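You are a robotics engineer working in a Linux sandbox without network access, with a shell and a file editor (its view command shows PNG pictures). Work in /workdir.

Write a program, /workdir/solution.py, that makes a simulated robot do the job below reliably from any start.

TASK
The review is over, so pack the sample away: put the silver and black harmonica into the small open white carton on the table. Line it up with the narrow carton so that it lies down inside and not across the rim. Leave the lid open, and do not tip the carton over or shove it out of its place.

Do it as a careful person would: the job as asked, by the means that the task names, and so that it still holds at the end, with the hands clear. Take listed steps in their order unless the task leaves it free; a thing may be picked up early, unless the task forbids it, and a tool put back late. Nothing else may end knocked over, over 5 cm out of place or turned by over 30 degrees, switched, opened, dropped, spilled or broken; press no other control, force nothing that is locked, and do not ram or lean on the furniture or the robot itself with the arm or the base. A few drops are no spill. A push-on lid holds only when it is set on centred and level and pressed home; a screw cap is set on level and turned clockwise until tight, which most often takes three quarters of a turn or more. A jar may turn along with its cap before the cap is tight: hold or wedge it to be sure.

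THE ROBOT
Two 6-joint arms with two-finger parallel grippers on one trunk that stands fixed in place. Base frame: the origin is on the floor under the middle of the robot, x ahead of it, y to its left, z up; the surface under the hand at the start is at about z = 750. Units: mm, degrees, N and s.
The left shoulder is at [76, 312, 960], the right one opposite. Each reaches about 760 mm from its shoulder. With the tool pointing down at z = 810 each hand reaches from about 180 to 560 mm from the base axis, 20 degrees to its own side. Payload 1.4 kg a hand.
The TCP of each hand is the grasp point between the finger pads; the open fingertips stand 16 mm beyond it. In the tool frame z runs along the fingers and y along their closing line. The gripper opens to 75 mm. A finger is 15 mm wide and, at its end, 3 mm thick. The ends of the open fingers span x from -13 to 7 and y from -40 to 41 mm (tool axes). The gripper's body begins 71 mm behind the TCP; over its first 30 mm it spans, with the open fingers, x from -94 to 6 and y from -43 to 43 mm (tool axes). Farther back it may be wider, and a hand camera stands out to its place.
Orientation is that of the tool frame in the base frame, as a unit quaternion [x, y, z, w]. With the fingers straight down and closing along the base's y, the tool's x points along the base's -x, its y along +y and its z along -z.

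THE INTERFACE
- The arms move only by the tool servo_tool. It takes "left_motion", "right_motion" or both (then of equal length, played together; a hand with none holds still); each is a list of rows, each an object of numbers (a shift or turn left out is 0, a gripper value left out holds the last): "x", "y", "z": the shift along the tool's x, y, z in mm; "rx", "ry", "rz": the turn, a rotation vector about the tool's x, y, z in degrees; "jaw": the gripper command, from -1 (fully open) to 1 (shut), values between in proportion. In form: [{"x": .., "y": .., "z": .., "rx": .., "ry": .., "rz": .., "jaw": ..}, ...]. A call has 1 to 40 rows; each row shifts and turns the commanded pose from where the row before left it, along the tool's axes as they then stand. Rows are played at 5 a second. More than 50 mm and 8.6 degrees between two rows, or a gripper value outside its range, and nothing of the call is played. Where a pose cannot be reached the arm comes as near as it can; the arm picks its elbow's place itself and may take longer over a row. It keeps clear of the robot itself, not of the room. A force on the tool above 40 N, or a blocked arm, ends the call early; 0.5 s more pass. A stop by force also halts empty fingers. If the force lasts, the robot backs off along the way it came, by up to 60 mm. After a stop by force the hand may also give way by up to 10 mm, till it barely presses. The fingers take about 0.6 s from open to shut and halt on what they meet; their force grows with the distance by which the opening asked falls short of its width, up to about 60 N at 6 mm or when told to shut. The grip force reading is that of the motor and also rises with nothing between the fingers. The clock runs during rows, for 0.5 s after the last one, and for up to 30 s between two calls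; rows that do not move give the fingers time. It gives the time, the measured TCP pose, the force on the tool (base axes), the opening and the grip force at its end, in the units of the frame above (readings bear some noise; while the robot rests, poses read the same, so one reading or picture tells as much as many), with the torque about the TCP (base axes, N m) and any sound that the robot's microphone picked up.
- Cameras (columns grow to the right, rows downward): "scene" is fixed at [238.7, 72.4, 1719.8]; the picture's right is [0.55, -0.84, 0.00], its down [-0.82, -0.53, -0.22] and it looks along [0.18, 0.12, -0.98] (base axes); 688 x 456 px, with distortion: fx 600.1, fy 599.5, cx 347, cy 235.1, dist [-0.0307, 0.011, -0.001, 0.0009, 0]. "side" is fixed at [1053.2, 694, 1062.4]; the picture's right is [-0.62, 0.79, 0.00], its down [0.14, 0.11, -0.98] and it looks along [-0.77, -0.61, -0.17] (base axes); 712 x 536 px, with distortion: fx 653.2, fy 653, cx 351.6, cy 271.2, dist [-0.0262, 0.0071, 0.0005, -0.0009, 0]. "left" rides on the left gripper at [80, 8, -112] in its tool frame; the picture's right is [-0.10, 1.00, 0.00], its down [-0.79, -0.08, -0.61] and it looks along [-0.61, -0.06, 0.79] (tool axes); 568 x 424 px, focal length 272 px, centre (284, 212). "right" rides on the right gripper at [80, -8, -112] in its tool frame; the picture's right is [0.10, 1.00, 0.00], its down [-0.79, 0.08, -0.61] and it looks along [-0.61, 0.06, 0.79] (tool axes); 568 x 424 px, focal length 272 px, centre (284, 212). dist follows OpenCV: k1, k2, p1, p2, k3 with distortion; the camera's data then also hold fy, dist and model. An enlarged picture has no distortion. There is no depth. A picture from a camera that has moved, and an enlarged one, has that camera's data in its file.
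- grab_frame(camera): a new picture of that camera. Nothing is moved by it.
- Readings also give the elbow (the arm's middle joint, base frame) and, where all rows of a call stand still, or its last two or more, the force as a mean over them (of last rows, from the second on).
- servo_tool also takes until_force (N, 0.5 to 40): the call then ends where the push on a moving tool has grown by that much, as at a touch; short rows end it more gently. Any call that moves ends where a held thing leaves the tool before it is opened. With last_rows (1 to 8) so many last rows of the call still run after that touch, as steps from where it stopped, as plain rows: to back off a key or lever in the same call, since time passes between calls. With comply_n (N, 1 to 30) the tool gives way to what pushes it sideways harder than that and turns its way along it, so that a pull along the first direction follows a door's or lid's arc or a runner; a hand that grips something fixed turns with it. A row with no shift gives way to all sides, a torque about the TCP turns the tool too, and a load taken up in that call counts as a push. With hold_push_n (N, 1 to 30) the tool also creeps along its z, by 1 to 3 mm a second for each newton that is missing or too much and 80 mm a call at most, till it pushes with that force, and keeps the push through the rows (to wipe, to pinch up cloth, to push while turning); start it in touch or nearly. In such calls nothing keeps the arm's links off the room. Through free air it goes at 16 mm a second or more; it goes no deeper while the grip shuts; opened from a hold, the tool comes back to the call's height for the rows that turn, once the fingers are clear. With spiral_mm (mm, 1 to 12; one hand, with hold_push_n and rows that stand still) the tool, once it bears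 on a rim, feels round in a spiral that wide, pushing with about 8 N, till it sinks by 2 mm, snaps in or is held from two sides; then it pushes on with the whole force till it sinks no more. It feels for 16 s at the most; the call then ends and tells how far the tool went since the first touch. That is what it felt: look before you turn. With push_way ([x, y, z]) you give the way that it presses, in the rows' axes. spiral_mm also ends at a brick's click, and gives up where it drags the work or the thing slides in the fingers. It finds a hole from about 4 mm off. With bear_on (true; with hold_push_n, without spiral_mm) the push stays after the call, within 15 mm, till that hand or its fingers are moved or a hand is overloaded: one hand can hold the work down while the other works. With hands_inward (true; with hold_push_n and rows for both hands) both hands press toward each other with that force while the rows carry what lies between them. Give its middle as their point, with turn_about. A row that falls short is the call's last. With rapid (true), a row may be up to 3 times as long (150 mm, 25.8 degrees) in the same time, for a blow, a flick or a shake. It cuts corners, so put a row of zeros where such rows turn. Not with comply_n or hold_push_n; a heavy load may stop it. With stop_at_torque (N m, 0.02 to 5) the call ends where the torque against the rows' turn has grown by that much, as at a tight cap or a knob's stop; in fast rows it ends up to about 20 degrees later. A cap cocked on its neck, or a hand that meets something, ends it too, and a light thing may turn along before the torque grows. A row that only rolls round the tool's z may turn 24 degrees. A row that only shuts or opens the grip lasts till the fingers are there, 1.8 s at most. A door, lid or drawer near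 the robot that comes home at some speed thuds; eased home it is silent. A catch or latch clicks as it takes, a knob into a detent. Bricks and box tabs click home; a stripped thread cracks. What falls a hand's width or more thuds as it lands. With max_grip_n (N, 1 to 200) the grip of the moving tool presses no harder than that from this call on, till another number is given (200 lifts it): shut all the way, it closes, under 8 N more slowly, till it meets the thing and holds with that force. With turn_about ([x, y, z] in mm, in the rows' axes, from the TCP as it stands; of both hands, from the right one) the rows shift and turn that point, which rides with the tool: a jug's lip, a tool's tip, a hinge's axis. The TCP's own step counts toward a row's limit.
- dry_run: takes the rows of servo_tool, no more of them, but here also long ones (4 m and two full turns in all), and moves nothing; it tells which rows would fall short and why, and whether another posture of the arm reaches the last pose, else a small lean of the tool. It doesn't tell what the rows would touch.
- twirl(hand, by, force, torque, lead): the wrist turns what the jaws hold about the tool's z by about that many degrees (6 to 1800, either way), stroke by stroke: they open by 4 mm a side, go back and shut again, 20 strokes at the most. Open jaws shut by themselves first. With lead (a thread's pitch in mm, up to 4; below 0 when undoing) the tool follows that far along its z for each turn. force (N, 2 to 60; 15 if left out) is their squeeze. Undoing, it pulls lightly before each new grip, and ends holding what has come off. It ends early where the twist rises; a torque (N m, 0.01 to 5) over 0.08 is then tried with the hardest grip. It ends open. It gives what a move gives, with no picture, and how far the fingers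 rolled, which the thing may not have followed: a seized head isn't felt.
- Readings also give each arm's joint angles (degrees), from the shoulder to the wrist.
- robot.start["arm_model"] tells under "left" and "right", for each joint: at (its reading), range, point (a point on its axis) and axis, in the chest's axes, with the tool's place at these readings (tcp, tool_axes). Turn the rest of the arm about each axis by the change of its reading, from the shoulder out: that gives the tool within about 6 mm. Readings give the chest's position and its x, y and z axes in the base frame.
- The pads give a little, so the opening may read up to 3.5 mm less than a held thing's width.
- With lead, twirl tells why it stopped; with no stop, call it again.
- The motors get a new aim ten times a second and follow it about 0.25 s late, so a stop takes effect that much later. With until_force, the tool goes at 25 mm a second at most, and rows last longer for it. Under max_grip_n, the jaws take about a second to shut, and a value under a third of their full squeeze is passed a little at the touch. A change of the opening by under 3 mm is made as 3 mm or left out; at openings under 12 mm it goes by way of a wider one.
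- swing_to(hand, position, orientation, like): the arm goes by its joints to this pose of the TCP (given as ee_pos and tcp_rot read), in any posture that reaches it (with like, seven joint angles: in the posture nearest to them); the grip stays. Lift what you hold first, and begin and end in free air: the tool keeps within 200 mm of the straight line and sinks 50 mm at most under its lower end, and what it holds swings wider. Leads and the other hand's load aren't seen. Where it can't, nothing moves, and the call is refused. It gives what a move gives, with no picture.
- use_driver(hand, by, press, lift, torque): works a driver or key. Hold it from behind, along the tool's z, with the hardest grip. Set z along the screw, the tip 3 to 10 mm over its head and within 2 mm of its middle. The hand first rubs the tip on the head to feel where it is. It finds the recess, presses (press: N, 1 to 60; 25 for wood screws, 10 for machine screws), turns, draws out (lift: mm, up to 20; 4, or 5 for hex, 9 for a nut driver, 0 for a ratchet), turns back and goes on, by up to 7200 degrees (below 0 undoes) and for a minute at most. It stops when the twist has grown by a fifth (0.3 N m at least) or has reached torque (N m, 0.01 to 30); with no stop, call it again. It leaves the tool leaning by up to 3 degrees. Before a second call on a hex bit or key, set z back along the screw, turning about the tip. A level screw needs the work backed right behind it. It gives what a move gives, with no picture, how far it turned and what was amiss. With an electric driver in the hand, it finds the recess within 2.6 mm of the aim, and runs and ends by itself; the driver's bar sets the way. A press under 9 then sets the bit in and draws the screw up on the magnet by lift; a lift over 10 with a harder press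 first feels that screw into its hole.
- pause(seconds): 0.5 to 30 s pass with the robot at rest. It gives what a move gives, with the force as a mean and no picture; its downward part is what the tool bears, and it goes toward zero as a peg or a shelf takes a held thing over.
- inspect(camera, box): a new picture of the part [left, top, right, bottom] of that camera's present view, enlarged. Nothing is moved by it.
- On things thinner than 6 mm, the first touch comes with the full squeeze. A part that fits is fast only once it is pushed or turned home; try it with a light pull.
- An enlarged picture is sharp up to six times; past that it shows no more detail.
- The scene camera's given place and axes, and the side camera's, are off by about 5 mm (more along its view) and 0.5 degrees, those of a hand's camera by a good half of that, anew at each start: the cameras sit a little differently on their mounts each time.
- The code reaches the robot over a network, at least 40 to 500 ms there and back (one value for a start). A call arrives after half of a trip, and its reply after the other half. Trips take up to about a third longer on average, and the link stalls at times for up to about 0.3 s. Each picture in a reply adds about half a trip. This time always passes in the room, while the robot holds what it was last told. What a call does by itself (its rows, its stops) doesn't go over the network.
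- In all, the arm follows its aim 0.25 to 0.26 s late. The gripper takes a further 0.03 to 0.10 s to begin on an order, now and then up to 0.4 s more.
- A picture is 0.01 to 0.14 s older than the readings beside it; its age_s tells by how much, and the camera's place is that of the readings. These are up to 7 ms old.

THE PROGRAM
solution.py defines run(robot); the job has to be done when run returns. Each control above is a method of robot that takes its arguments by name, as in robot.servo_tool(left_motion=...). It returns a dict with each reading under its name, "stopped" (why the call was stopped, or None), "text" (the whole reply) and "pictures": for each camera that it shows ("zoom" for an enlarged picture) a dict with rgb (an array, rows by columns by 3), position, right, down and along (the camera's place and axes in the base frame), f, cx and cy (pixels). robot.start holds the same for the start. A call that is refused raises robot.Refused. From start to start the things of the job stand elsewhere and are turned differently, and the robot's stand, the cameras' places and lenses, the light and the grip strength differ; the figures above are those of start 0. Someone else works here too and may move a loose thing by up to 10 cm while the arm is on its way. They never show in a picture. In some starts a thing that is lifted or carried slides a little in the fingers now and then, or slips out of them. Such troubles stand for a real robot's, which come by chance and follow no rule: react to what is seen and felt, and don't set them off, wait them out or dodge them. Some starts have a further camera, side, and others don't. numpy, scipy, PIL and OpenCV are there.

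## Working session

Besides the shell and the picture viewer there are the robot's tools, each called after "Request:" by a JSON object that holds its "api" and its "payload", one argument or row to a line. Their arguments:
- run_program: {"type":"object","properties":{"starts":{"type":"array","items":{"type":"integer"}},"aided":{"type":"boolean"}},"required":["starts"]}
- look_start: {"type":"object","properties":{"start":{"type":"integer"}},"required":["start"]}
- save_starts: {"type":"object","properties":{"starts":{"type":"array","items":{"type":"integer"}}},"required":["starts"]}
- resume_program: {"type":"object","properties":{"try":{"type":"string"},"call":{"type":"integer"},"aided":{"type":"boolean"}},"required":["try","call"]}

Start 0 reads:
clock: 0.0
left_ee_pos: [251.1, 475.6, 969.6]
left_tcp_rot: [-0.001, 1.0, 0.005, -0.002]
left_contact_force: [0.5, -0.4, 0.9]
left_moment: [0.02, 0.0, -0.01]
left_finger_gap: 74.9
left_grasp_force: 0.0
left_joint angles: [-36.5, 4.6, 0.0, 102.3, 73.1, 90.5, -36.4]
left_elbow: [93.0, 324.0, 1223.1]
right_ee_pos: [310.2, -122.3, 970.3]
right_tcp_rot: [-0.001, 1.0, 0.005, 0.003]
right_contact_force: [0.3, 0.2, 0.3]
right_moment: [-0.02, 0.01, 0.01]
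right_finger_gap: 74.9
right_grasp_force: 0.1
right_joint angles: [31.0, 15.2, 0.0, 89.5, 74.8, 89.6, 30.8]
right_elbow: [136.0, -254.1, 1215.0]
chest position: [0.0, 0.1, 959.9]
chest axes: [[1.0, -0.0002, 0.0], [0.0002, 1.0, 0.0], [0.0, 0.0, 1.0]]
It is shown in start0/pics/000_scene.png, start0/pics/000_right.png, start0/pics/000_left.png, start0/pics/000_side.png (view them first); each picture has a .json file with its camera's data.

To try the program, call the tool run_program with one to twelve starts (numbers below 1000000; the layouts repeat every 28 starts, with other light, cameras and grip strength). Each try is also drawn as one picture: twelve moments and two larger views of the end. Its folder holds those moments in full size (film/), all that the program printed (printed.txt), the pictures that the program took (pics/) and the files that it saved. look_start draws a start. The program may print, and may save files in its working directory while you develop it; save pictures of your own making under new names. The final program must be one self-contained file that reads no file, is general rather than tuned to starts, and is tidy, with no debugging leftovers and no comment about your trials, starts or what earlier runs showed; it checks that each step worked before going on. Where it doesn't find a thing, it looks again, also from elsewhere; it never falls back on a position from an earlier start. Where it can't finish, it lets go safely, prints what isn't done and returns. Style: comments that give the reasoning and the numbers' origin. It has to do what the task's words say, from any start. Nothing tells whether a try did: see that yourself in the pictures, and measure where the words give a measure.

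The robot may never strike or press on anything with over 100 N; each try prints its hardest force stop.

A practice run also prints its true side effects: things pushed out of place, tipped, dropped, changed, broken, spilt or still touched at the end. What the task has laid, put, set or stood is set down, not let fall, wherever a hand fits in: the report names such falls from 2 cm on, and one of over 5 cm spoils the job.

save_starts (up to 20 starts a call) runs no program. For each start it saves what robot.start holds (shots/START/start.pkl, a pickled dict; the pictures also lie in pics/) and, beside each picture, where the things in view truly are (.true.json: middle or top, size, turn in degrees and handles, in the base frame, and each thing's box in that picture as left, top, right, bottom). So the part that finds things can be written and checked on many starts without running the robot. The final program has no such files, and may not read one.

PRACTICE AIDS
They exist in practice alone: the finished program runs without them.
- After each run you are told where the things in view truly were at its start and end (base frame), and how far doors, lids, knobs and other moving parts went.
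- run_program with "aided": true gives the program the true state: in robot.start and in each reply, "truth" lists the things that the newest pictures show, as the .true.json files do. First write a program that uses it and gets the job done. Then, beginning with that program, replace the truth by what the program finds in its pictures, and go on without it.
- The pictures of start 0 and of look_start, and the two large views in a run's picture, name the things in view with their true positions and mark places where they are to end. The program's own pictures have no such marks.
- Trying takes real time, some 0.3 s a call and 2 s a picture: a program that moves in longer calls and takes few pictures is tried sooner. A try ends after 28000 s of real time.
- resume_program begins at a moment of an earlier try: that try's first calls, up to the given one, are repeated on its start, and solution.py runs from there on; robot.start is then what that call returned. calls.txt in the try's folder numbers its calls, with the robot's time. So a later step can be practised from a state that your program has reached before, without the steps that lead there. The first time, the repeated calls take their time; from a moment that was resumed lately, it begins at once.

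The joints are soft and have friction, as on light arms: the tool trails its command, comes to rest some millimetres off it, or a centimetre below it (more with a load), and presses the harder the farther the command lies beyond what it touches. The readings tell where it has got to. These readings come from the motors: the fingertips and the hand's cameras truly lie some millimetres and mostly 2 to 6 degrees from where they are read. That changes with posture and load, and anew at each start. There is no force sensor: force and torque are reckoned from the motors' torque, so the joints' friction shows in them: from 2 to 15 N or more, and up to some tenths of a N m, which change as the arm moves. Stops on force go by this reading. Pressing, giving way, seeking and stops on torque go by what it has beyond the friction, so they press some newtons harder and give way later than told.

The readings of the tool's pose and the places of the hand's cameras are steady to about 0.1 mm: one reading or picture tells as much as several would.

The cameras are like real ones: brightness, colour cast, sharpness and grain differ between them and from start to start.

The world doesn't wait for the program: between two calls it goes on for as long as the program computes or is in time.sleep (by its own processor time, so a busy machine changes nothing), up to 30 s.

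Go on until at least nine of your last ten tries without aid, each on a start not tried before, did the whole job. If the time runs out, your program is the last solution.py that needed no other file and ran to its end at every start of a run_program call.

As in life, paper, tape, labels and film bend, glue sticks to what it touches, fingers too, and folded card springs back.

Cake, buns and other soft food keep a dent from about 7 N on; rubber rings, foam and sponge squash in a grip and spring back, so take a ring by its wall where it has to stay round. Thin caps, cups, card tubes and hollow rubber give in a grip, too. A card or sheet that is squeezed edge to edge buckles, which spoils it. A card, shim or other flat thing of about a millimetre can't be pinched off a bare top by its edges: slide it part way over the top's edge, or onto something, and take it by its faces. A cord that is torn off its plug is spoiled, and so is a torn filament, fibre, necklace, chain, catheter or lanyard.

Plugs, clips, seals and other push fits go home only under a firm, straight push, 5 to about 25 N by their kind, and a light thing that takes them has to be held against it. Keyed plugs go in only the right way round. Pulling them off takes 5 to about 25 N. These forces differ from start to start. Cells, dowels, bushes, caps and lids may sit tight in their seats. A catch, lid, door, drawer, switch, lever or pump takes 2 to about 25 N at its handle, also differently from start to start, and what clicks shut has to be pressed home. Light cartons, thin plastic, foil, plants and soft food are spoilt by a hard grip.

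```bash
cd /workdir; ls -laR . | head -50; for f in start0/pics/*.json; do echo $f; cat $f; echo; done; nproc; python3 -c "import cv2, scipy, numpy; print(cv2.__version__, scipy.__version__, numpy.__version__)"
```

```text
.:
total 16
drwxr-xr-x  4 agent agent 4096 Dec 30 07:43 .
drwxr-xr-x 22 root  root  4096 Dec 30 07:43 ..
drwxr-xr-x  2 agent agent 4096 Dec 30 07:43 pics
drwxr-xr-x  3 agent agent 4096 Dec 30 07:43 start0

./pics:
total 8
drwxr-xr-x 2 agent agent 4096 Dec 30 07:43 .
drwxr-xr-x 4 agent agent 4096 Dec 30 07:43 ..

./start0:
total 12
drwxr-xr-x 3 agent agent 4096 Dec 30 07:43 .
drwxr-xr-x 4 agent agent 4096 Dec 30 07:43 ..
drwxr-xr-x 2 agent agent 4096 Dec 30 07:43 pics

./start0/pics:
total 1376
drwxr-xr-x 2 agent agent   4096 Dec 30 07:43 .
drwxr-xr-x 3 agent agent   4096 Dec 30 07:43 ..
-rw-r--r-- 1 agent agent    197 Jan  1  1970 000_left.json
-rw-r--r-- 1 agent agent 247939 Jan  1  1970 000_left.png
-rw-r--r-- 1 agent agent    195 Jan  1  1970 000_right.json
-rw-r--r-- 1 agent agent 296640 Jan  1  1970 000_right.png
-rw-r--r-- 1 agent agent    269 Jan  1  1970 000_scene.json
-rw-r--r-- 1 agent agent 412611 Jan  1  1970 000_scene.png
-rw-r--r-- 1 agent agent    274 Jan  1  1970 000_side.json
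-rw-r--r-- 1 agent agent 418864 Jan  1  1970 000_side.png
start0/pics/000_left.json
{"position": [172.6, 481.6, 1082.0], "right": [0.0953, 0.9954, 0.0069], "down": [0.7894, -0.0798, 0.6088], "along": [0.6065, -0.0526, -0.7933], "f": 272.0, "cx": 284.0, "cy": 212.0, "age_s": 0.021}
start0/pics/000_right.json
{"position": [230.2, -132.0, 1081.9], "right": [-0.0998, 0.995, 0.0089], "down": [0.7836, 0.0731, 0.6169], "along": [0.6132, 0.0686, -0.787], "f": 272.0, "cx": 284.0, "cy": 212.0, "age_s": 0.032}
start0/pics/000_scene.json
{"position": [238.7, 72.4, 1719.8], "right": [0.5471, -0.8371, 0.0], "down": [-0.817, -0.534, -0.2177], "along": [0.1822, 0.1191, -0.976], "f": 600.1, "cx": 347.0, "cy": 235.1, "fy": 599.5, "dist": [-0.0307, 0.011, -0.001, 0.0009, 0], "model": "radial", "age_s": 0.058}
start0/pics/000_side.json
{"position": [1053.2, 694.0, 1062.4], "right": [-0.6186, 0.7857, 0.0], "down": [0.1356, 0.1067, -0.985], "along": [-0.774, -0.6093, -0.1725], "f": 653.2, "cx": 351.6, "cy": 271.2, "fy": 653.0, "dist": [-0.0262, 0.0071, 0.0005, -0.0009, 0], "model": "radial", "age_s": 0.074}
2
4.12.0 1.16.1 2.3.5
```

View /workdir/start0/pics/000_scene.png

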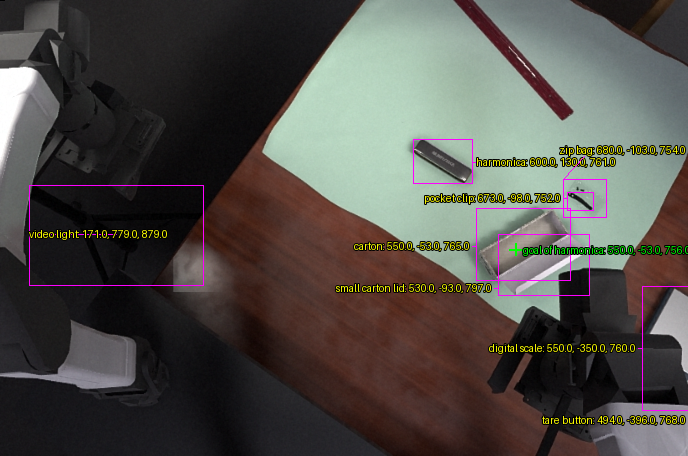

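View /workdir/start0/pics/000_right.png

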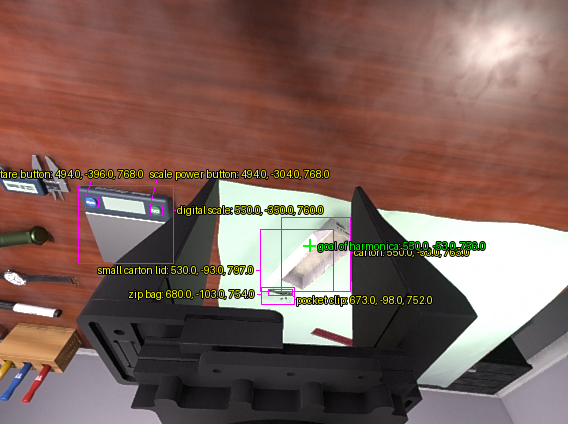

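View /workdir/start0/pics/000_left.png

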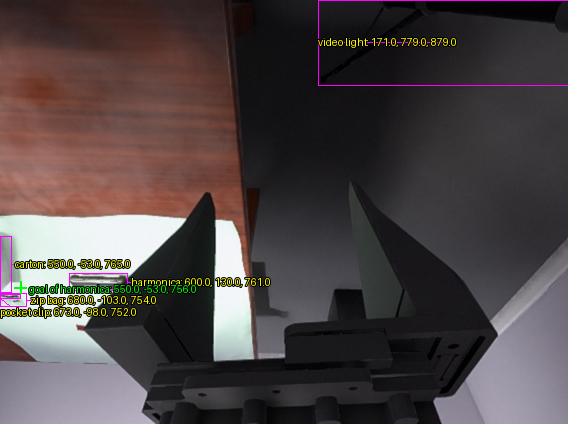

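View /workdir/start0/pics/000_side.png

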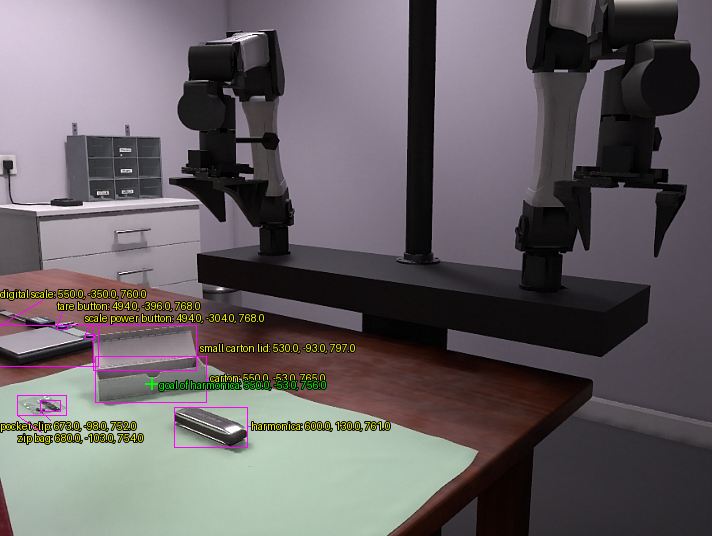

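Request:
{"api": "save_starts", "payload": {
  "starts": [0,1,2,3,4,5,6,7,8,9,10,11,12,13,14,15,16,17,18,19]
}}

```text
shots/0: start.pkl, pics/000_scene.true.json, pics/000_right.true.json, pics/000_left.true.json, pics/000_side.true.json
shots/1: start.pkl, pics/000_scene.true.json, pics/000_right.true.json, pics/000_left.true.json, pics/000_side.true.json
shots/2: start.pkl, pics/000_scene.true.json, pics/000_right.true.json, pics/000_left.true.json, pics/000_side.true.json
shots/3: start.pkl, pics/000_scene.true.json, pics/000_right.true.json, pics/000_left.true.json, pics/000_side.true.json
shots/4: start.pkl, pics/000_scene.true.json, pics/000_right.true.json, pics/000_left.true.json, pics/000_side.true.json
shots/5: start.pkl, pics/000_scene.true.json, pics/000_right.true.json, pics/000_left.true.json, pics/000_side.true.json
shots/6: start.pkl, pics/000_scene.true.json, pics/000_right.true.json, pics/000_left.true.json, pics/000_side.true.json
shots/7: start.pkl, pics/000_scene.true.json, pics/000_right.true.json, pics/000_left.true.json, pics/000_side.true.json
shots/8: start.pkl, pics/000_scene.true.json, pics/000_right.true.json, pics/000_left.true.json, pics/000_side.true.json
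shots/9: start.pkl, pics/000_scene.true.json, pics/000_right.true.json, pics/000_left.true.json, pics/000_side.true.json
shots/10: start.pkl, pics/000_scene.true.json, pics/000_right.true.json, pics/000_left.true.json, pics/000_side.true.json
shots/11: start.pkl, pics/000_scene.true.json, pics/000_right.true.json, pics/000_left.true.json, pics/000_side.true.json
shots/12: start.pkl, pics/000_scene.true.json, pics/000_right.true.json, pics/000_left.true.json, pics/000_side.true.json
shots/13: start.pkl, pics/000_scene.true.json, pics/000_right.true.json, pics/000_left.true.json, pics/000_side.true.json
shots/14: start.pkl, pics/000_scene.true.json, pics/000_right.true.json, pics/000_left.true.json, pics/000_side.true.json
shots/15: start.pkl, pics/000_scene.true.json, pics/000_right.true.json, pics/000_left.true.json, pics/000_side.true.json
shots/16: start.pkl, pics/000_scene.true.json, pics/000_right.true.json, pics/000_left.true.json, pics/000_side.true.json
shots/17: start.pkl, pics/000_scene.true.json, pics/000_right.true.json, pics/000_left.true.json, pics/000_side.true.json
shots/18: start.pkl, pics/000_scene.true.json, pics/000_right.true.json, pics/000_left.true.json, pics/000_side.true.json
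shots/19: start.pkl, pics/000_scene.true.json, pics/000_right.true.json, pics/000_left.true.json, pics/000_side.true.json
```

Request:
{"api": "save_starts", "payload": {
  "starts": [20,21,22,23,24,25,26,27,28,29,30,31,32,33,34,35,36,37,38,39]
}}

```text
shots/20: start.pkl, pics/000_scene.true.json, pics/000_right.true.json, pics/000_left.true.json, pics/000_side.true.json
shots/21: start.pkl, pics/000_scene.true.json, pics/000_right.true.json, pics/000_left.true.json, pics/000_side.true.json
shots/22: start.pkl, pics/000_scene.true.json, pics/000_right.true.json, pics/000_left.true.json, pics/000_side.true.json
shots/23: start.pkl, pics/000_scene.true.json, pics/000_right.true.json, pics/000_left.true.json, pics/000_side.true.json
shots/24: start.pkl, pics/000_scene.true.json, pics/000_right.true.json, pics/000_left.true.json, pics/000_side.true.json
shots/25: start.pkl, pics/000_scene.true.json, pics/000_right.true.json, pics/000_left.true.json, pics/000_side.true.json
shots/26: start.pkl, pics/000_scene.true.json, pics/000_right.true.json, pics/000_left.true.json, pics/000_side.true.json
shots/27: start.pkl, pics/000_scene.true.json, pics/000_right.true.json, pics/000_left.true.json, pics/000_side.true.json
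shots/28: start.pkl, pics/000_scene.true.json, pics/000_right.true.json, pics/000_left.true.json, pics/000_side.true.json
shots/29: start.pkl, pics/000_scene.true.json, pics/000_right.true.json, pics/000_left.true.json, pics/000_side.true.json
shots/30: start.pkl, pics/000_scene.true.json, pics/000_right.true.json, pics/000_left.true.json, pics/000_side.true.json
shots/31: start.pkl, pics/000_scene.true.json, pics/000_right.true.json, pics/000_left.true.json, pics/000_side.true.json
shots/32: start.pkl, pics/000_scene.true.json, pics/000_right.true.json, pics/000_left.true.json, pics/000_side.true.json
shots/33: start.pkl, pics/000_scene.true.json, pics/000_right.true.json, pics/000_left.true.json, pics/000_side.true.json
shots/34: start.pkl, pics/000_scene.true.json, pics/000_right.true.json, pics/000_left.true.json, pics/000_side.true.json
shots/35: start.pkl, pics/000_scene.true.json, pics/000_right.true.json, pics/000_left.true.json, pics/000_side.true.json
shots/36: start.pkl, pics/000_scene.true.json, pics/000_right.true.json, pics/000_left.true.json, pics/000_side.true.json
shots/37: start.pkl, pics/000_scene.true.json, pics/000_right.true.json, pics/000_left.true.json, pics/000_side.true.json
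shots/38: start.pkl, pics/000_scene.true.json, pics/000_right.true.json, pics/000_left.true.json, pics/000_side.true.json
shots/39: start.pkl, pics/000_scene.true.json, pics/000_right.true.json, pics/000_left.true.json, pics/000_side.true.json
```

```bash
cd /workdir; ls shots/0 shots/0/pics; cat shots/0/pics/000_scene.true.json; echo; python3 -c "
import pickle
d=pickle.load(open('shots/0/start.pkl','rb'))
for k,v in d.items():
    if k=='pictures':
        for c,p in v.items(): print(c,{a:(b.shape if a=='rgb' else b) for a,b in p.items()})
    else: print(k,repr(v))
"
```

```text
shots/0:
pics
start.pkl

shots/0/pics:
000_left.json
000_left.png
000_left.true.json
000_right.json
000_right.png
000_right.true.json
000_scene.json
000_scene.png
000_scene.true.json
000_side.json
000_side.png
000_side.true.json
{"time_s": 0.0, "things": [{"name": "harmonica", "centre": [600.0, 130.0, 761.0], "size": [102.0, 28.0, 21.0], "yaw": -90.0, "tilt": 0, "foot_top_z": [751.0, 772.0], "box": [413, 139, 472, 183]}, {"name": "carton", "centre": [550.0, -53.0, 765.0], "size": [140.0, 50.0, 29.0], "yaw": -26.0, "tilt": 0, "foot_top_z": [751.0, 779.0], "box": [476, 208, 570, 280]}, {"name": "video light", "centre": [171.0, 779.0, 879.0], "size": [469.0, 494.0, 1758.0], "yaw": -90.0, "tilt": 0, "foot_top_z": [0.0, 1758.0], "box": [29, 185, 203, 285]}, {"name": "small carton lid", "centre": [530.0, -93.0, 797.0], "handles": [[523.0, -108.0, 811.0]], "moves": "turns", "axis": [0.9, -0.44, 0.0], "pivot": [539.0, -75.0, 780.0], "now": 140.0, "shut_open": [0.0, 150.0], "box": [498, 234, 589, 295]}, {"name": "scale power button", "centre": [494.0, -304.0, 768.0], "handles": [[494.0, -304.0, 771.0]], "moves": "slides", "axis": [0.0, 0.0, -1.0], "now": -0.0, "shut_open": [0.0, 2.0]}, {"name": "tare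 button", "centre": [494.0, -396.0, 768.0], "handles": [[494.0, -396.0, 771.0]], "moves": "slides", "axis": [0.0, 0.0, -1.0], "now": -0.0, "shut_open": [0.0, 2.0], "box": [691, 389, 702, 400]}, {"name": "digital scale", "centre": [550.0, -350.0, 760.0], "size": [128.0, 150.0, 21.0], "yaw": -90.0, "tilt": 0, "foot_top_z": [750.0, 771.0], "box": [642, 286, 706, 410]}, {"name": "pocket clip", "centre": [673.0, -98.0, 752.0], "size": [48.0, 9.0, 2.0], "yaw": -94.0, "tilt": 0, "foot_top_z": [751.0, 753.0], "box": [567, 192, 593, 210]}, {"name": "zip bag", "centre": [680.0, -103.0, 754.0], "corners": [[703.0, -73.0, 755.0], [665.0, -69.0, 752.0], [657.0, -131.0, 754.0], [697.0, -135.0, 755.0]], "top_z": 757.0, "own_corners": [[665.0, -69.0, 752.0], [657.0, -131.0, 754.0], [697.0, -135.0, 755.0], [703.0, -73.0, 755.0]], "lies_open": 1.0, "box": [563, 179, 606, 217]}]}
stopped None
text 'clock: 0.0\nleft_ee_pos: [251.1, 475.6, 969.6]\nleft_tcp_rot: [-0.001, 1.0, 0.005, -0.002]\nleft_contact_force: [0.5, -0.4, 0.9]\nleft_moment: [0.02, 0.0, -0.01]\nleft_finger_gap: 74.9\nleft_grasp_force: 0.0\nleft_joint angles: [-36.5, 4.6, 0.0, 102.3, 73.1, 90.5, -36.4]\nleft_elbow: [93.0, 324.0, 1223.1]\nright_ee_pos: [310.2, -122.3, 970.3]\nright_tcp_rot: [-0.001, 1.0, 0.005, 0.003]\nright_contact_force: [0.3, 0.2, 0.3]\nright_moment: [-0.02, 0.01, 0.01]\nright_finger_gap: 74.9\nright_grasp_force: 0.1\nright_joint angles: [31.0, 15.2, 0.0, 89.5, 74.8, 89.6, 30.8]\nright_elbow: [136.0, -254.1, 1215.0]\nchest position: [0.0, 0.1, 959.9]\nchest axes: [[1.0, -0.0002, 0.0], [0.0002, 1.0, 0.0], [0.0, 0.0, 1.0]]'
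clock 0.0
left_ee_pos [251.1, 475.6, 969.6]
left_tcp_rot [-0.001, 1.0, 0.005, -0.002]
left_contact_force [0.5, -0.4, 0.9]
left_moment [0.02, 0.0, -0.01]
left_finger_gap 74.9
left_grasp_force 0.0
left_joint angles [-36.5, 4.6, 0.0, 102.3, 73.1, 90.5, -36.4]
left_elbow [93.0, 324.0, 1223.1]
right_ee_pos [310.2, -122.3, 970.3]
right_tcp_rot [-0.001, 1.0, 0.005, 0.003]
right_contact_force [0.3, 0.2, 0.3]
right_moment [-0.02, 0.01, 0.01]
right_finger_gap 74.9
right_grasp_force 0.1
right_joint angles [31.0, 15.2, 0.0, 89.5, 74.8, 89.6, 30.8]
right_elbow [136.0, -254.1, 1215.0]
chest position [0.0, 0.1, 959.9]
chest axes [[1.0, -0.0002, 0.0], [0.0002, 1.0, 0.0], [0.0, 0.0, 1.0]]
scene {'position': array([ 238.7,   72.4, 1719.8]), 'right': array([ 0.5471, -0.8371,  0.    ]), 'down': array([-0.817 , -0.534 , -0.2177]), 'along': array([ 0.1822,  0.1191, -0.976 ]), 'f': 600.1, 'cx': 347.0, 'cy': 235.1, 'fy': 599.5, 'dist': array([-0.0307,  0.011 , -0.001 ,  0.0009,  0.    ]), 'model': 'radial', 'age_s': 0.058, 'rgb': (456, 688, 3)}
right {'position': array([ 230.2, -132. , 1081.9]), 'right': array([-0.0998,  0.995 ,  0.0089]), 'down': array([0.7836, 0.0731, 0.6169]), 'along': array([ 0.6132,  0.0686, -0.787 ]), 'f': 272.0, 'cx': 284.0, 'cy': 212.0, 'age_s': 0.032, 'rgb': (424, 568, 3)}
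left {'position': array([ 172.6,  481.6, 1082. ]), 'right': array([0.0953, 0.9954, 0.0069]), 'down': array([ 0.7894, -0.0798,  0.6088]), 'along': array([ 0.6065, -0.0526, -0.7933]), 'f': 272.0, 'cx': 284.0, 'cy': 212.0, 'age_s': 0.021, 'rgb': (424, 568, 3)}
side {'position': array([1053.2,  694. , 1062.4]), 'right': array([-0.6186,  0.7857,  0.    ]), 'down': array([ 0.1356,  0.1067, -0.985 ]), 'along': array([-0.774 , -0.6093, -0.1725]), 'f': 653.2, 'cx': 351.6, 'cy': 271.2, 'fy': 653.0, 'dist': array([-0.0262,  0.0071,  0.0005, -0.0009,  0.    ]), 'model': 'radial', 'age_s': 0.074, 'rgb': (536, 712, 3)}
arm_model {'left': {'at': [-36.5, 4.56, 0.0, 102.26, 73.07, 90.49, -36.38], 'range': [[-148.0, 173.0], [-88.0, 118.0], [0.0, 0.0], [2.0, 175.0], [-88.0, 88.0], [2.0, 178.0], [-118.0, 118.0]], 'point': [[60.0, 300.0, -40.9], [76.1, 311.9, 0.0], [76.1, 311.9, 0.0], [92.9, 324.3, 263.2], [295.4, 474.2, 249.7], [327.3, 497.8, 175.8], [295.4, 474.6, 140.4]], 'axis': [[0.0, 0.0, -1.0], [-0.5948, 0.8038, 0.0], [0.0, 0.0, 0.0], [-0.5948, 0.8038, 0.0], [-0.5948, 0.8038, 0.0], [0.8038, 0.5948, 0.002], [0.0034, -0.008, 1.0]], 'slides': [False, False, False, False, False, False, False], 'tcp': [251.0, 475.5, 9.6], 'tool_axes': [[-1.0, -0.0021, 0.0034], [-0.0021, 1.0, 0.008], [-0.0034, 0.008, -1.0]]}, 'right': {'at': [30.95, 15.18, 0.0, 89.48, 74.78, 89.64, 30.83], 'range': [[-148.0, 173.0], [-88.0, 118.0], [0.0, 0.0], [2.0, 175.0], [-88.0, 88.0], [2.0, 178.0], [-118.0, 118.0]], 'point': [[60.0, -300.0, -40.9], [77.1, -289.7, 0.0], [77.1, -289.7, 0.0], [136.4, -254.1, 254.8], [352.7, -124.4, 250.8], [387.2, -103.7, 177.2], [353.5, -123.7, 141.5]], 'axis': [[0.0, 0.0, 1.0], [-0.5144, 0.8576, 0.0], [0.0, 0.0, 0.0], [-0.5144, 0.8576, 0.0], [-0.5144, 0.8576, 0.0], [-0.8575, -0.5143, -0.0097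], [0.0051, 0.0104, -0.9999]], 'slides': [False, False, False, False, False, False, False], 'tcp': [310.2, -122.4, 10.3], 'tool_axes': [[-1.0, -0.0022, -0.0051], [-0.0022, 0.9999, 0.0104], [0.0051, 0.0104, -0.9999]]}}
```

```bash
cd /workdir; cat > tab.py <<'E'
import pickle,json,glob,numpy as np
for s in range(40):
    d=pickle.load(open(f'shots/{s}/start.pkl','rb'))
    T={}
    for f in glob.glob(f'shots/{s}/pics/*.true.json'):
        for t in json.load(open(f))['things']: T[t['name']]=t
    sc={t['name'] for t in json.load(open(f'shots/{s}/pics/000_scene.true.json'))['things']}
    h=T.get('harmonica');c=T.get('carton');l=T.get('small carton lid')
    print(s,list(d['pictures']),'H',h and (h['centre'],h['size'],h['yaw'],h['foot_top_z']),'harmonica' in sc,'C',c and (c['centre'],c['size'],c['yaw']),'carton' in sc,'L',l and (l['pivot'],l['now']))
    print('     L',d['left_ee_pos'],'R',d['right_ee_pos'],'cam',d['pictures']['scene']['position'],d['pictures']['scene']['rgb'].shape,d['pictures']['scene']['f'],d['chest position'], [n for n in T if n not in('harmonica','carton','small carton lid')] if s<3 else '')
E
python3 tab.py
cat > mont.py <<'E'
import cv2,sys,numpy as np
def mont(fs,out,cols=4,w=480,h=330,labels=None):
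    ims=[]
    for i,f in enumerate(fs):
        im=cv2.imread(f) if isinstance(f,str) else f
        s=min(w/im.shape[1],h/im.shape[0]); im=cv2.resize(im,None,fx=s,fy=s,interpolation=cv2.INTER_AREA if s<1 else cv2.INTER_CUBIC)
        c=np.zeros((h,w,3),np.uint8); c[:min(h,im.shape[0]),:min(w,im.shape[1])]=im[:h,:w]
        cv2.putText(c,str(labels[i] if labels else i),(5,20),0,0.6,(0,255,255),2); ims.append(c)
    while len(ims)%cols: ims.append(np.zeros((h,w,3),np.uint8))
    cv2.imwrite(out,np.vstack([np.hstack(ims[i:i+cols]) for i in range(0,len(ims),cols)]))
E
python3 -c "
from mont import *
mont([f'shots/{s}/pics/000_scene.png' for s in range(16)],'pics/m0.png')
mont([f'shots/{s}/pics/000_scene.png' for s in range(16,32)],'pics/m1.png',labels=list(range(16,32)))
"
```

```text
0 ['scene', 'right', 'left', 'side'] H ([600.0, 130.0, 761.0], [102.0, 28.0, 21.0], -90.0, [751.0, 772.0]) True C ([550.0, -53.0, 765.0], [140.0, 50.0, 29.0], -26.0) True L ([539.0, -75.0, 780.0], 140.0)
     L [251.1, 475.6, 969.6] R [310.2, -122.3, 970.3] cam [ 238.7   72.4 1719.8] (456, 688, 3) 600.1 [0.0, 0.1, 959.9] ['video light', 'scale power button', 'tare button', 'digital scale', 'pocket clip', 'zip bag']
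1 ['scene', 'right', 'left', 'side'] H ([650.0, 130.0, 761.0], [102.0, 28.0, 21.0], -90.0, [751.0, 772.0]) True C ([600.0, -53.0, 765.0], [140.0, 50.0, 29.0], -26.0) True L ([589.0, -75.0, 780.0], 140.0)
     L [251.8, 474.2, 966.7] R [314.8, -106.8, 970.1] cam [ 208.4  -35.1 1706.4] (456, 688, 3) 600.1 [-0.1, 0.1, 960.1] ['video light', 'scale power button', 'tare button', 'digital scale']
2 ['scene', 'right', 'left', 'side'] H ([600.0, 130.0, 761.0], [102.0, 28.0, 21.0], -90.0, [751.0, 772.0]) True C ([550.0, -53.0, 765.0], [140.0, 50.0, 29.0], -26.0) True L ([539.0, -75.0, 780.0], 140.0)
     L [344.5, 193.5, 969.9] R [309.6, -121.4, 970.1] cam [ 544.4    9.  1642.5] (456, 688, 3) 600.1 [0.0, 0.0, 959.9] ['scale power button', 'tare button', 'digital scale', 'pocket clip', 'zip bag', 'clip screw', 'table cloth']
3 ['scene', 'right', 'left', 'side'] H ([600.0, 80.0, 761.0], [102.0, 28.0, 21.0], -90.0, [751.0, 772.0]) True C ([550.0, -103.0, 765.0], [140.0, 50.0, 29.0], -26.0) True L ([539.0, -125.0, 780.0], 140.0)
     L [302.2, 142.4, 971.0] R [259.1, -88.9, 1009.5] cam [ 430.8 -274.2 1614. ] (456, 688, 3) 600.1 [-0.1, -0.0, 960.0] 
4 ['scene', 'right', 'left', 'side'] H ([650.0, 130.0, 761.0], [102.0, 28.0, 21.0], -90.0, [751.0, 772.0]) True C ([600.0, -53.0, 765.0], [140.0, 50.0, 29.0], -26.0) True L ([589.0, -75.0, 780.0], 140.0)
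     L [311.0, 119.3, 970.2] R [315.6, -106.7, 970.0] cam [ 568.5  110.9 1652.8] (456, 688, 3) 600.1 [-0.1, -0.1, 960.0] 
5 ['scene', 'right', 'left', 'side'] H ([600.0, 80.0, 761.0], [102.0, 28.0, 21.0], -90.0, [751.0, 772.0]) True C ([550.0, -103.0, 765.0], [140.0, 50.0, 29.0], -26.0) True L ([539.0, -125.0, 780.0], 140.0)
     L [296.2, 150.9, 969.9] R [300.3, -146.0, 1004.8] cam [ 506.5   91.7 1648.1] (456, 688, 3) 600.1 [0.0, -0.1, 960.2] 
6 ['scene', 'right', 'left', 'side'] H ([600.0, 80.0, 761.0], [102.0, 28.0, 21.0], -90.0, [751.0, 772.0]) True C ([550.0, -103.0, 765.0], [140.0, 50.0, 29.0], -26.0) True L ([539.0, -125.0, 780.0], 140.0)
     L [266.3, 459.1, 969.0] R [314.7, -112.8, 993.5] cam [ 427.9   45.5 1763.5] (456, 688, 3) 448.8 [0.2, -0.0, 960.0] 
7 ['scene', 'right', 'left', 'side'] H ([600.0, 130.0, 761.0], [102.0, 28.0, 21.0], -90.0, [751.0, 772.0]) True C ([550.0, -53.0, 765.0], [140.0, 50.0, 29.0], -26.0) True L ([539.0, -75.0, 780.0], 140.0)
     L [302.8, 138.5, 970.2] R [266.2, -65.4, 970.1] cam [ 349.  -195.8 1611.6] (456, 688, 3) 600.1 [-0.0, -0.2, 960.0] 
8 ['scene', 'right', 'left', 'side'] H ([600.0, 80.0, 761.0], [102.0, 28.0, 21.0], -90.0, [751.0, 772.0]) True C ([550.0, -103.0, 765.0], [140.0, 50.0, 29.0], -26.0) True L ([539.0, -125.0, 780.0], 140.0)
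     L [298.2, 149.8, 1028.8] R [344.9, -194.8, 970.4] cam [ 204.4 -149.  1585. ] (456, 688, 3) 580.6 [-0.1, 0.0, 959.9] 
9 ['scene', 'right', 'left', 'side'] H ([600.0, 80.0, 761.0], [102.0, 28.0, 21.0], -90.0, [751.0, 772.0]) True C ([550.0, -103.0, 765.0], [140.0, 50.0, 29.0], -26.0) True L ([539.0, -125.0, 780.0], 140.0)
     L [264.9, 458.4, 969.5] R [313.1, -113.3, 970.3] cam [ 216.8  207.5 1733.8] (456, 688, 3) 497.8 [0.1, -0.0, 960.0] 
10 ['scene', 'right', 'left', 'side'] H ([600.0, 130.0, 761.0], [102.0, 28.0, 21.0], -90.0, [751.0, 772.0]) True C ([550.0, -53.0, 765.0], [140.0, 50.0, 29.0], -26.0) True L ([539.0, -75.0, 780.0], 140.0)
     L [296.2, 152.4, 969.5] R [257.2, -89.0, 1016.7] cam [ 205.   -71.2 1613.3] (456, 688, 3) 551.8 [-0.0, -0.1, 960.1] 
11 ['scene', 'right', 'left', 'side'] H ([600.0, 30.0, 761.0], [102.0, 28.0, 21.0], -90.0, [751.0, 772.0]) True C ([550.0, -153.0, 765.0], [140.0, 50.0, 29.0], -26.0) True L ([539.0, -175.0, 780.0], 140.0)
     L [320.0, 92.2, 970.8] R [283.5, -174.7, 1029.3] cam [ 640.3 -266.1 1597.3] (456, 688, 3) 599.7 [-0.0, -0.2, 959.9] 
12 ['scene', 'right', 'left', 'side'] H ([600.0, 180.0, 761.0], [102.0, 28.0, 21.0], -90.0, [751.0, 772.0]) True C ([550.0, -3.0, 765.0], [140.0, 50.0, 29.0], -26.0) True L ([539.0, -25.0, 780.0], 140.0)
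     L [336.8, 198.0, 968.6] R [267.8, -47.3, 970.4] cam [ 518.6   66.3 1654.5] (456, 688, 3) 600.1 [0.0, -0.2, 960.0] 
13 ['scene', 'right', 'left', 'side'] H ([600.0, 30.0, 761.0], [102.0, 28.0, 21.0], -90.0, [751.0, 772.0]) True C ([550.0, -153.0, 765.0], [140.0, 50.0, 29.0], -26.0) True L ([539.0, -175.0, 780.0], 140.0)
     L [319.4, 100.5, 969.5] R [325.9, -220.9, 969.5] cam [ 277.9   29.1 1616.9] (456, 688, 3) 600.1 [-0.0, -0.1, 959.9] 
14 ['scene', 'right', 'left', 'side'] H ([600.0, 130.0, 761.0], [102.0, 28.0, 21.0], -90.0, [751.0, 772.0]) True C ([550.0, -53.0, 765.0], [140.0, 50.0, 29.0], -26.0) True L ([539.0, -75.0, 780.0], 140.0)
     L [336.7, 206.4, 970.2] R [305.4, -132.1, 969.9] cam [ 209.8  -39.9 1597.5] (456, 688, 3) 567.2 [-0.0, 0.1, 959.9] 
15 ['scene', 'right', 'left', 'side'] H ([650.0, 130.0, 761.0], [102.0, 28.0, 21.0], -90.0, [751.0, 772.0]) True C ([600.0, -53.0, 765.0], [140.0, 50.0, 29.0], -26.0) True L ([589.0, -75.0, 780.0], 140.0)
     L [339.2, 201.0, 970.2] R [249.2, -109.1, 1027.0] cam [ 673.5  362.1 1970.6] (456, 688, 3) 600.1 [-0.1, -0.2, 960.2] 
16 ['scene', 'right', 'left', 'side'] H ([650.0, 180.0, 761.0], [102.0, 28.0, 21.0], -90.0, [751.0, 772.0]) True C ([600.0, -3.0, 765.0], [140.0, 50.0, 29.0], -26.0) True L ([589.0, -25.0, 780.0], 140.0)
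     L [316.4, 234.5, 969.8] R [265.9, -64.6, 1007.5] cam [ 417.5   54.9 1672.9] (456, 688, 3) 600.1 [0.1, 0.2, 960.0] 
17 ['scene', 'right', 'left', 'side'] H ([600.0, 80.0, 761.0], [102.0, 28.0, 21.0], -90.0, [751.0, 772.0]) True C ([550.0, -103.0, 765.0], [140.0, 50.0, 29.0], -26.0) True L ([539.0, -125.0, 780.0], 140.0)
     L [264.6, 457.9, 968.2] R [256.5, -90.1, 1014.6] cam [ 200.8  323.9 1717.3] (456, 688, 3) 600.1 [0.0, 0.1, 959.9] 
18 ['scene', 'right', 'left', 'side'] H ([600.0, 30.0, 761.0], [102.0, 28.0, 21.0], -90.0, [751.0, 772.0]) True C ([550.0, -153.0, 765.0], [140.0, 50.0, 29.0], -26.0) True L ([539.0, -175.0, 780.0], 140.0)
     L [262.9, 78.3, 1009.8] R [349.6, -228.9, 969.7] cam [ 503.8   78.8 1635.8] (456, 688, 3) 600.1 [-0.1, 0.2, 960.0] 
19 ['scene', 'right', 'left', 'side'] H ([600.0, 80.0, 761.0], [102.0, 28.0, 21.0], -90.0, [751.0, 772.0]) True C ([550.0, -103.0, 765.0], [140.0, 50.0, 29.0], -26.0) True L ([539.0, -125.0, 780.0], 140.0)
     L [314.2, 115.9, 970.2] R [299.2, -148.3, 1001.9] cam [ 617.3 -240.9 1593.2] (456, 688, 3) 600.1 [-0.1, 0.0, 960.1] 
20 ['scene', 'right', 'left', 'side'] H ([600.0, 80.0, 761.0], [102.0, 28.0, 21.0], -90.0, [751.0, 772.0]) True C ([550.0, -103.0, 765.0], [140.0, 50.0, 29.0], -26.0) True L ([539.0, -125.0, 780.0], 140.0)
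     L [308.0, 130.9, 970.1] R [307.5, -127.5, 996.2] cam [ 514.3 -250.5 1605.7] (456, 688, 3) 600.1 [0.1, 0.0, 959.9] 
21 ['scene', 'right', 'left', 'side'] H ([600.0, 130.0, 761.0], [102.0, 28.0, 21.0], -90.0, [751.0, 772.0]) True C ([550.0, -53.0, 765.0], [140.0, 50.0, 29.0], -26.0) True L ([539.0, -75.0, 780.0], 140.0)
     L [250.1, 106.6, 1022.8] R [311.1, -117.7, 970.1] cam [ 340.3  214.6 1631.2] (456, 688, 3) 600.1 [-0.1, -0.0, 960.1] 
22 ['scene', 'right', 'left', 'side'] H ([600.0, 30.0, 761.0], [102.0, 28.0, 21.0], -90.0, [751.0, 772.0]) True C ([550.0, -153.0, 765.0], [140.0, 50.0, 29.0], -26.0) True L ([539.0, -175.0, 780.0], 140.0)
     L [312.5, 113.2, 970.1] R [300.0, -145.4, 996.2] cam [ 272.5   94.4 1617.3] (456, 688, 3) 600.1 [-0.0, 0.0, 959.9] 
23 ['scene', 'right', 'left', 'side'] H ([600.0, 130.0, 761.0], [102.0, 28.0, 21.0], -90.0, [751.0, 772.0]) True C ([550.0, -53.0, 765.0], [140.0, 50.0, 29.0], -26.0) True L ([539.0, -75.0, 780.0], 140.0)
     L [296.6, 150.4, 970.0] R [313.0, -111.8, 989.8] cam [ 212.8   -8.3 1603.1] (456, 688, 3) 600.1 [-0.2, 0.0, 960.0] 
24 ['scene', 'right', 'left', 'side'] H ([600.0, 80.0, 761.0], [102.0, 28.0, 21.0], -90.0, [751.0, 772.0]) True C ([550.0, -103.0, 765.0], [140.0, 50.0, 29.0], -26.0) True L ([539.0, -125.0, 780.0], 140.0)
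     L [305.4, 133.4, 1000.0] R [343.2, -195.7, 969.6] cam [ 635.1  197.9 1582.9] (456, 688, 3) 582.3 [-0.1, -0.1, 960.1] 
25 ['scene', 'right', 'left', 'side'] H ([600.0, 80.0, 761.0], [102.0, 28.0, 21.0], -90.0, [751.0, 772.0]) True C ([550.0, -103.0, 765.0], [140.0, 50.0, 29.0], -26.0) True L ([539.0, -125.0, 780.0], 140.0)
     L [304.0, 139.6, 969.8] R [294.4, -159.1, 997.6] cam [ 459.1  116.9 1641.5] (456, 688, 3) 600.1 [0.0, -0.0, 960.0] 
26 ['scene', 'right', 'left', 'side'] H ([600.0, 130.0, 761.0], [102.0, 28.0, 21.0], -90.0, [751.0, 772.0]) True C ([550.0, -53.0, 765.0], [140.0, 50.0, 29.0], -26.0) True L ([539.0, -75.0, 780.0], 140.0)
     L [292.4, 161.8, 1017.7] R [264.9, -66.9, 969.9] cam [ 241.8 -101.2 1617.6] (456, 688, 3) 600.1 [0.1, 0.0, 959.8] 
27 ['scene', 'right', 'left', 'side'] H ([600.0, 80.0, 761.0], [102.0, 28.0, 21.0], -90.0, [751.0, 772.0]) True C ([550.0, -103.0, 765.0], [140.0, 50.0, 29.0], -26.0) True L ([539.0, -125.0, 780.0], 140.0)
     L [303.3, 140.3, 970.2] R [347.4, -185.8, 969.9] cam [ 250.2  -99.6 1606.7] (456, 688, 3) 600.1 [-0.1, 0.1, 960.1] 
28 ['scene', 'right', 'left', 'side'] H ([600.0, 130.0, 761.0], [102.0, 28.0, 21.0], -90.0, [751.0, 772.0]) True C ([550.0, -53.0, 765.0], [140.0, 50.0, 29.0], -26.0) True L ([539.0, -75.0, 780.0], 140.0)
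     L [344.6, 189.1, 969.5] R [263.2, -69.9, 970.4] cam [ 302.5 -124.6 1626.5] (456, 688, 3) 600.1 [-0.0, -0.0, 960.1] 
29 ['scene', 'right', 'left', 'side'] H ([650.0, 130.0, 761.0], [102.0, 28.0, 21.0], -90.0, [751.0, 772.0]) True C ([600.0, -53.0, 765.0], [140.0, 50.0, 29.0], -26.0) True L ([589.0, -75.0, 780.0], 140.0)
     L [288.5, 165.9, 1030.8] R [264.4, -66.4, 1012.8] cam [ 431.2  298.8 1627.5] (456, 688, 3) 600.1 [0.1, 0.2, 959.9] 
30 ['scene', 'right', 'left', 'side'] H ([600.0, 130.0, 761.0], [102.0, 28.0, 21.0], -90.0, [751.0, 772.0]) True C ([550.0, -53.0, 765.0], [140.0, 50.0, 29.0], -26.0) True L ([539.0, -75.0, 780.0], 140.0)
     L [251.7, 476.0, 1006.5] R [303.4, -136.1, 970.2] cam [ 225.5  -69.9 1683.5] (456, 688, 3) 600.1 [-0.2, 0.0, 960.0] 
31 ['scene', 'right', 'left', 'side'] H ([600.0, 80.0, 761.0], [102.0, 28.0, 21.0], -90.0, [751.0, 772.0]) True C ([550.0, -103.0, 765.0], [140.0, 50.0, 29.0], -26.0) True L ([539.0, -125.0, 780.0], 140.0)
     L [304.8, 139.9, 970.4] R [296.7, -154.9, 969.7] cam [ 377.3 -281.7 1593. ] (456, 688, 3) 600.1 [0.0, 0.1, 960.0] 
32 ['scene', 'right', 'left', 'side'] H ([650.0, 130.0, 761.0], [102.0, 28.0, 21.0], -90.0, [751.0, 772.0]) True C ([600.0, -53.0, 765.0], [140.0, 50.0, 29.0], -26.0) True L ([589.0, -75.0, 780.0], 140.0)
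     L [348.1, 187.6, 969.8] R [250.7, -105.6, 1014.7] cam [ 552.2   21.8 1677.3] (456, 688, 3) 600.1 [0.0, 0.1, 959.9] 
33 ['scene', 'right', 'left', 'side'] H ([600.0, 80.0, 761.0], [102.0, 28.0, 21.0], -90.0, [751.0, 772.0]) True C ([550.0, -103.0, 765.0], [140.0, 50.0, 29.0], -26.0) True L ([539.0, -125.0, 780.0], 140.0)
     L [300.3, 142.8, 970.1] R [297.3, -152.8, 970.0] cam [ 203.5  -16.6 1605.4] (456, 688, 3) 600.1 [-0.0, -0.2, 960.0] 
34 ['scene', 'right', 'left', 'side'] H ([600.0, 80.0, 761.0], [102.0, 28.0, 21.0], -90.0, [751.0, 772.0]) True C ([550.0, -103.0, 765.0], [140.0, 50.0, 29.0], -26.0) True L ([539.0, -125.0, 780.0], 140.0)
     L [255.6, 96.3, 1018.0] R [297.5, -154.3, 969.9] cam [ 578.6  244.8 1601.9] (456, 688, 3) 600.1 [-0.1, -0.0, 960.0] 
35 ['scene', 'right', 'left', 'side'] H ([600.0, 130.0, 761.0], [102.0, 28.0, 21.0], -90.0, [751.0, 772.0]) True C ([550.0, -53.0, 765.0], [140.0, 50.0, 29.0], -26.0) True L ([539.0, -75.0, 780.0], 140.0)
     L [303.8, 136.6, 970.4] R [305.8, -134.1, 970.2] cam [ 356.5  148.  1623.1] (456, 688, 3) 600.1 [0.0, 0.1, 960.1] 
36 ['scene', 'right', 'left', 'side'] H ([600.0, 80.0, 761.0], [102.0, 28.0, 21.0], -90.0, [751.0, 772.0]) True C ([550.0, -103.0, 765.0], [140.0, 50.0, 29.0], -26.0) True L ([539.0, -125.0, 780.0], 140.0)
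     L [307.4, 127.8, 969.6] R [347.7, -189.8, 970.5] cam [ 525.4 -211.2 1618.3] (456, 688, 3) 600.1 [0.0, 0.1, 960.0] 
37 ['scene', 'right', 'left', 'side'] H ([600.0, 80.0, 761.0], [102.0, 28.0, 21.0], -90.0, [751.0, 772.0]) True C ([550.0, -103.0, 765.0], [140.0, 50.0, 29.0], -26.0) True L ([539.0, -125.0, 780.0], 140.0)
     L [265.6, 457.0, 969.6] R [313.3, -118.1, 970.2] cam [ 181.   129.7 1723.9] (456, 688, 3) 600.1 [-0.0, -0.0, 959.9] 
38 ['scene', 'right', 'left', 'side'] H ([600.0, 130.0, 761.0], [102.0, 28.0, 21.0], -90.0, [751.0, 772.0]) True C ([550.0, -53.0, 765.0], [140.0, 50.0, 29.0], -26.0) True L ([539.0, -75.0, 780.0], 140.0)
     L [299.6, 145.3, 1026.3] R [311.9, -118.5, 970.1] cam [ 249.7   36.2 1613.3] (456, 688, 3) 600.1 [0.0, 0.2, 960.0] 
39 ['scene', 'right', 'left', 'side'] H ([600.0, 30.0, 761.0], [102.0, 28.0, 21.0], -90.0, [751.0, 772.0]) True C ([550.0, -153.0, 765.0], [140.0, 50.0, 29.0], -26.0) True L ([539.0, -175.0, 780.0], 140.0)
     L [277.2, 439.6, 968.5] R [297.2, -151.4, 969.6] cam [ 570.1  231.8 1761.8] (456, 688, 3) 600.1 [0.2, -0.2, 959.8] 
```

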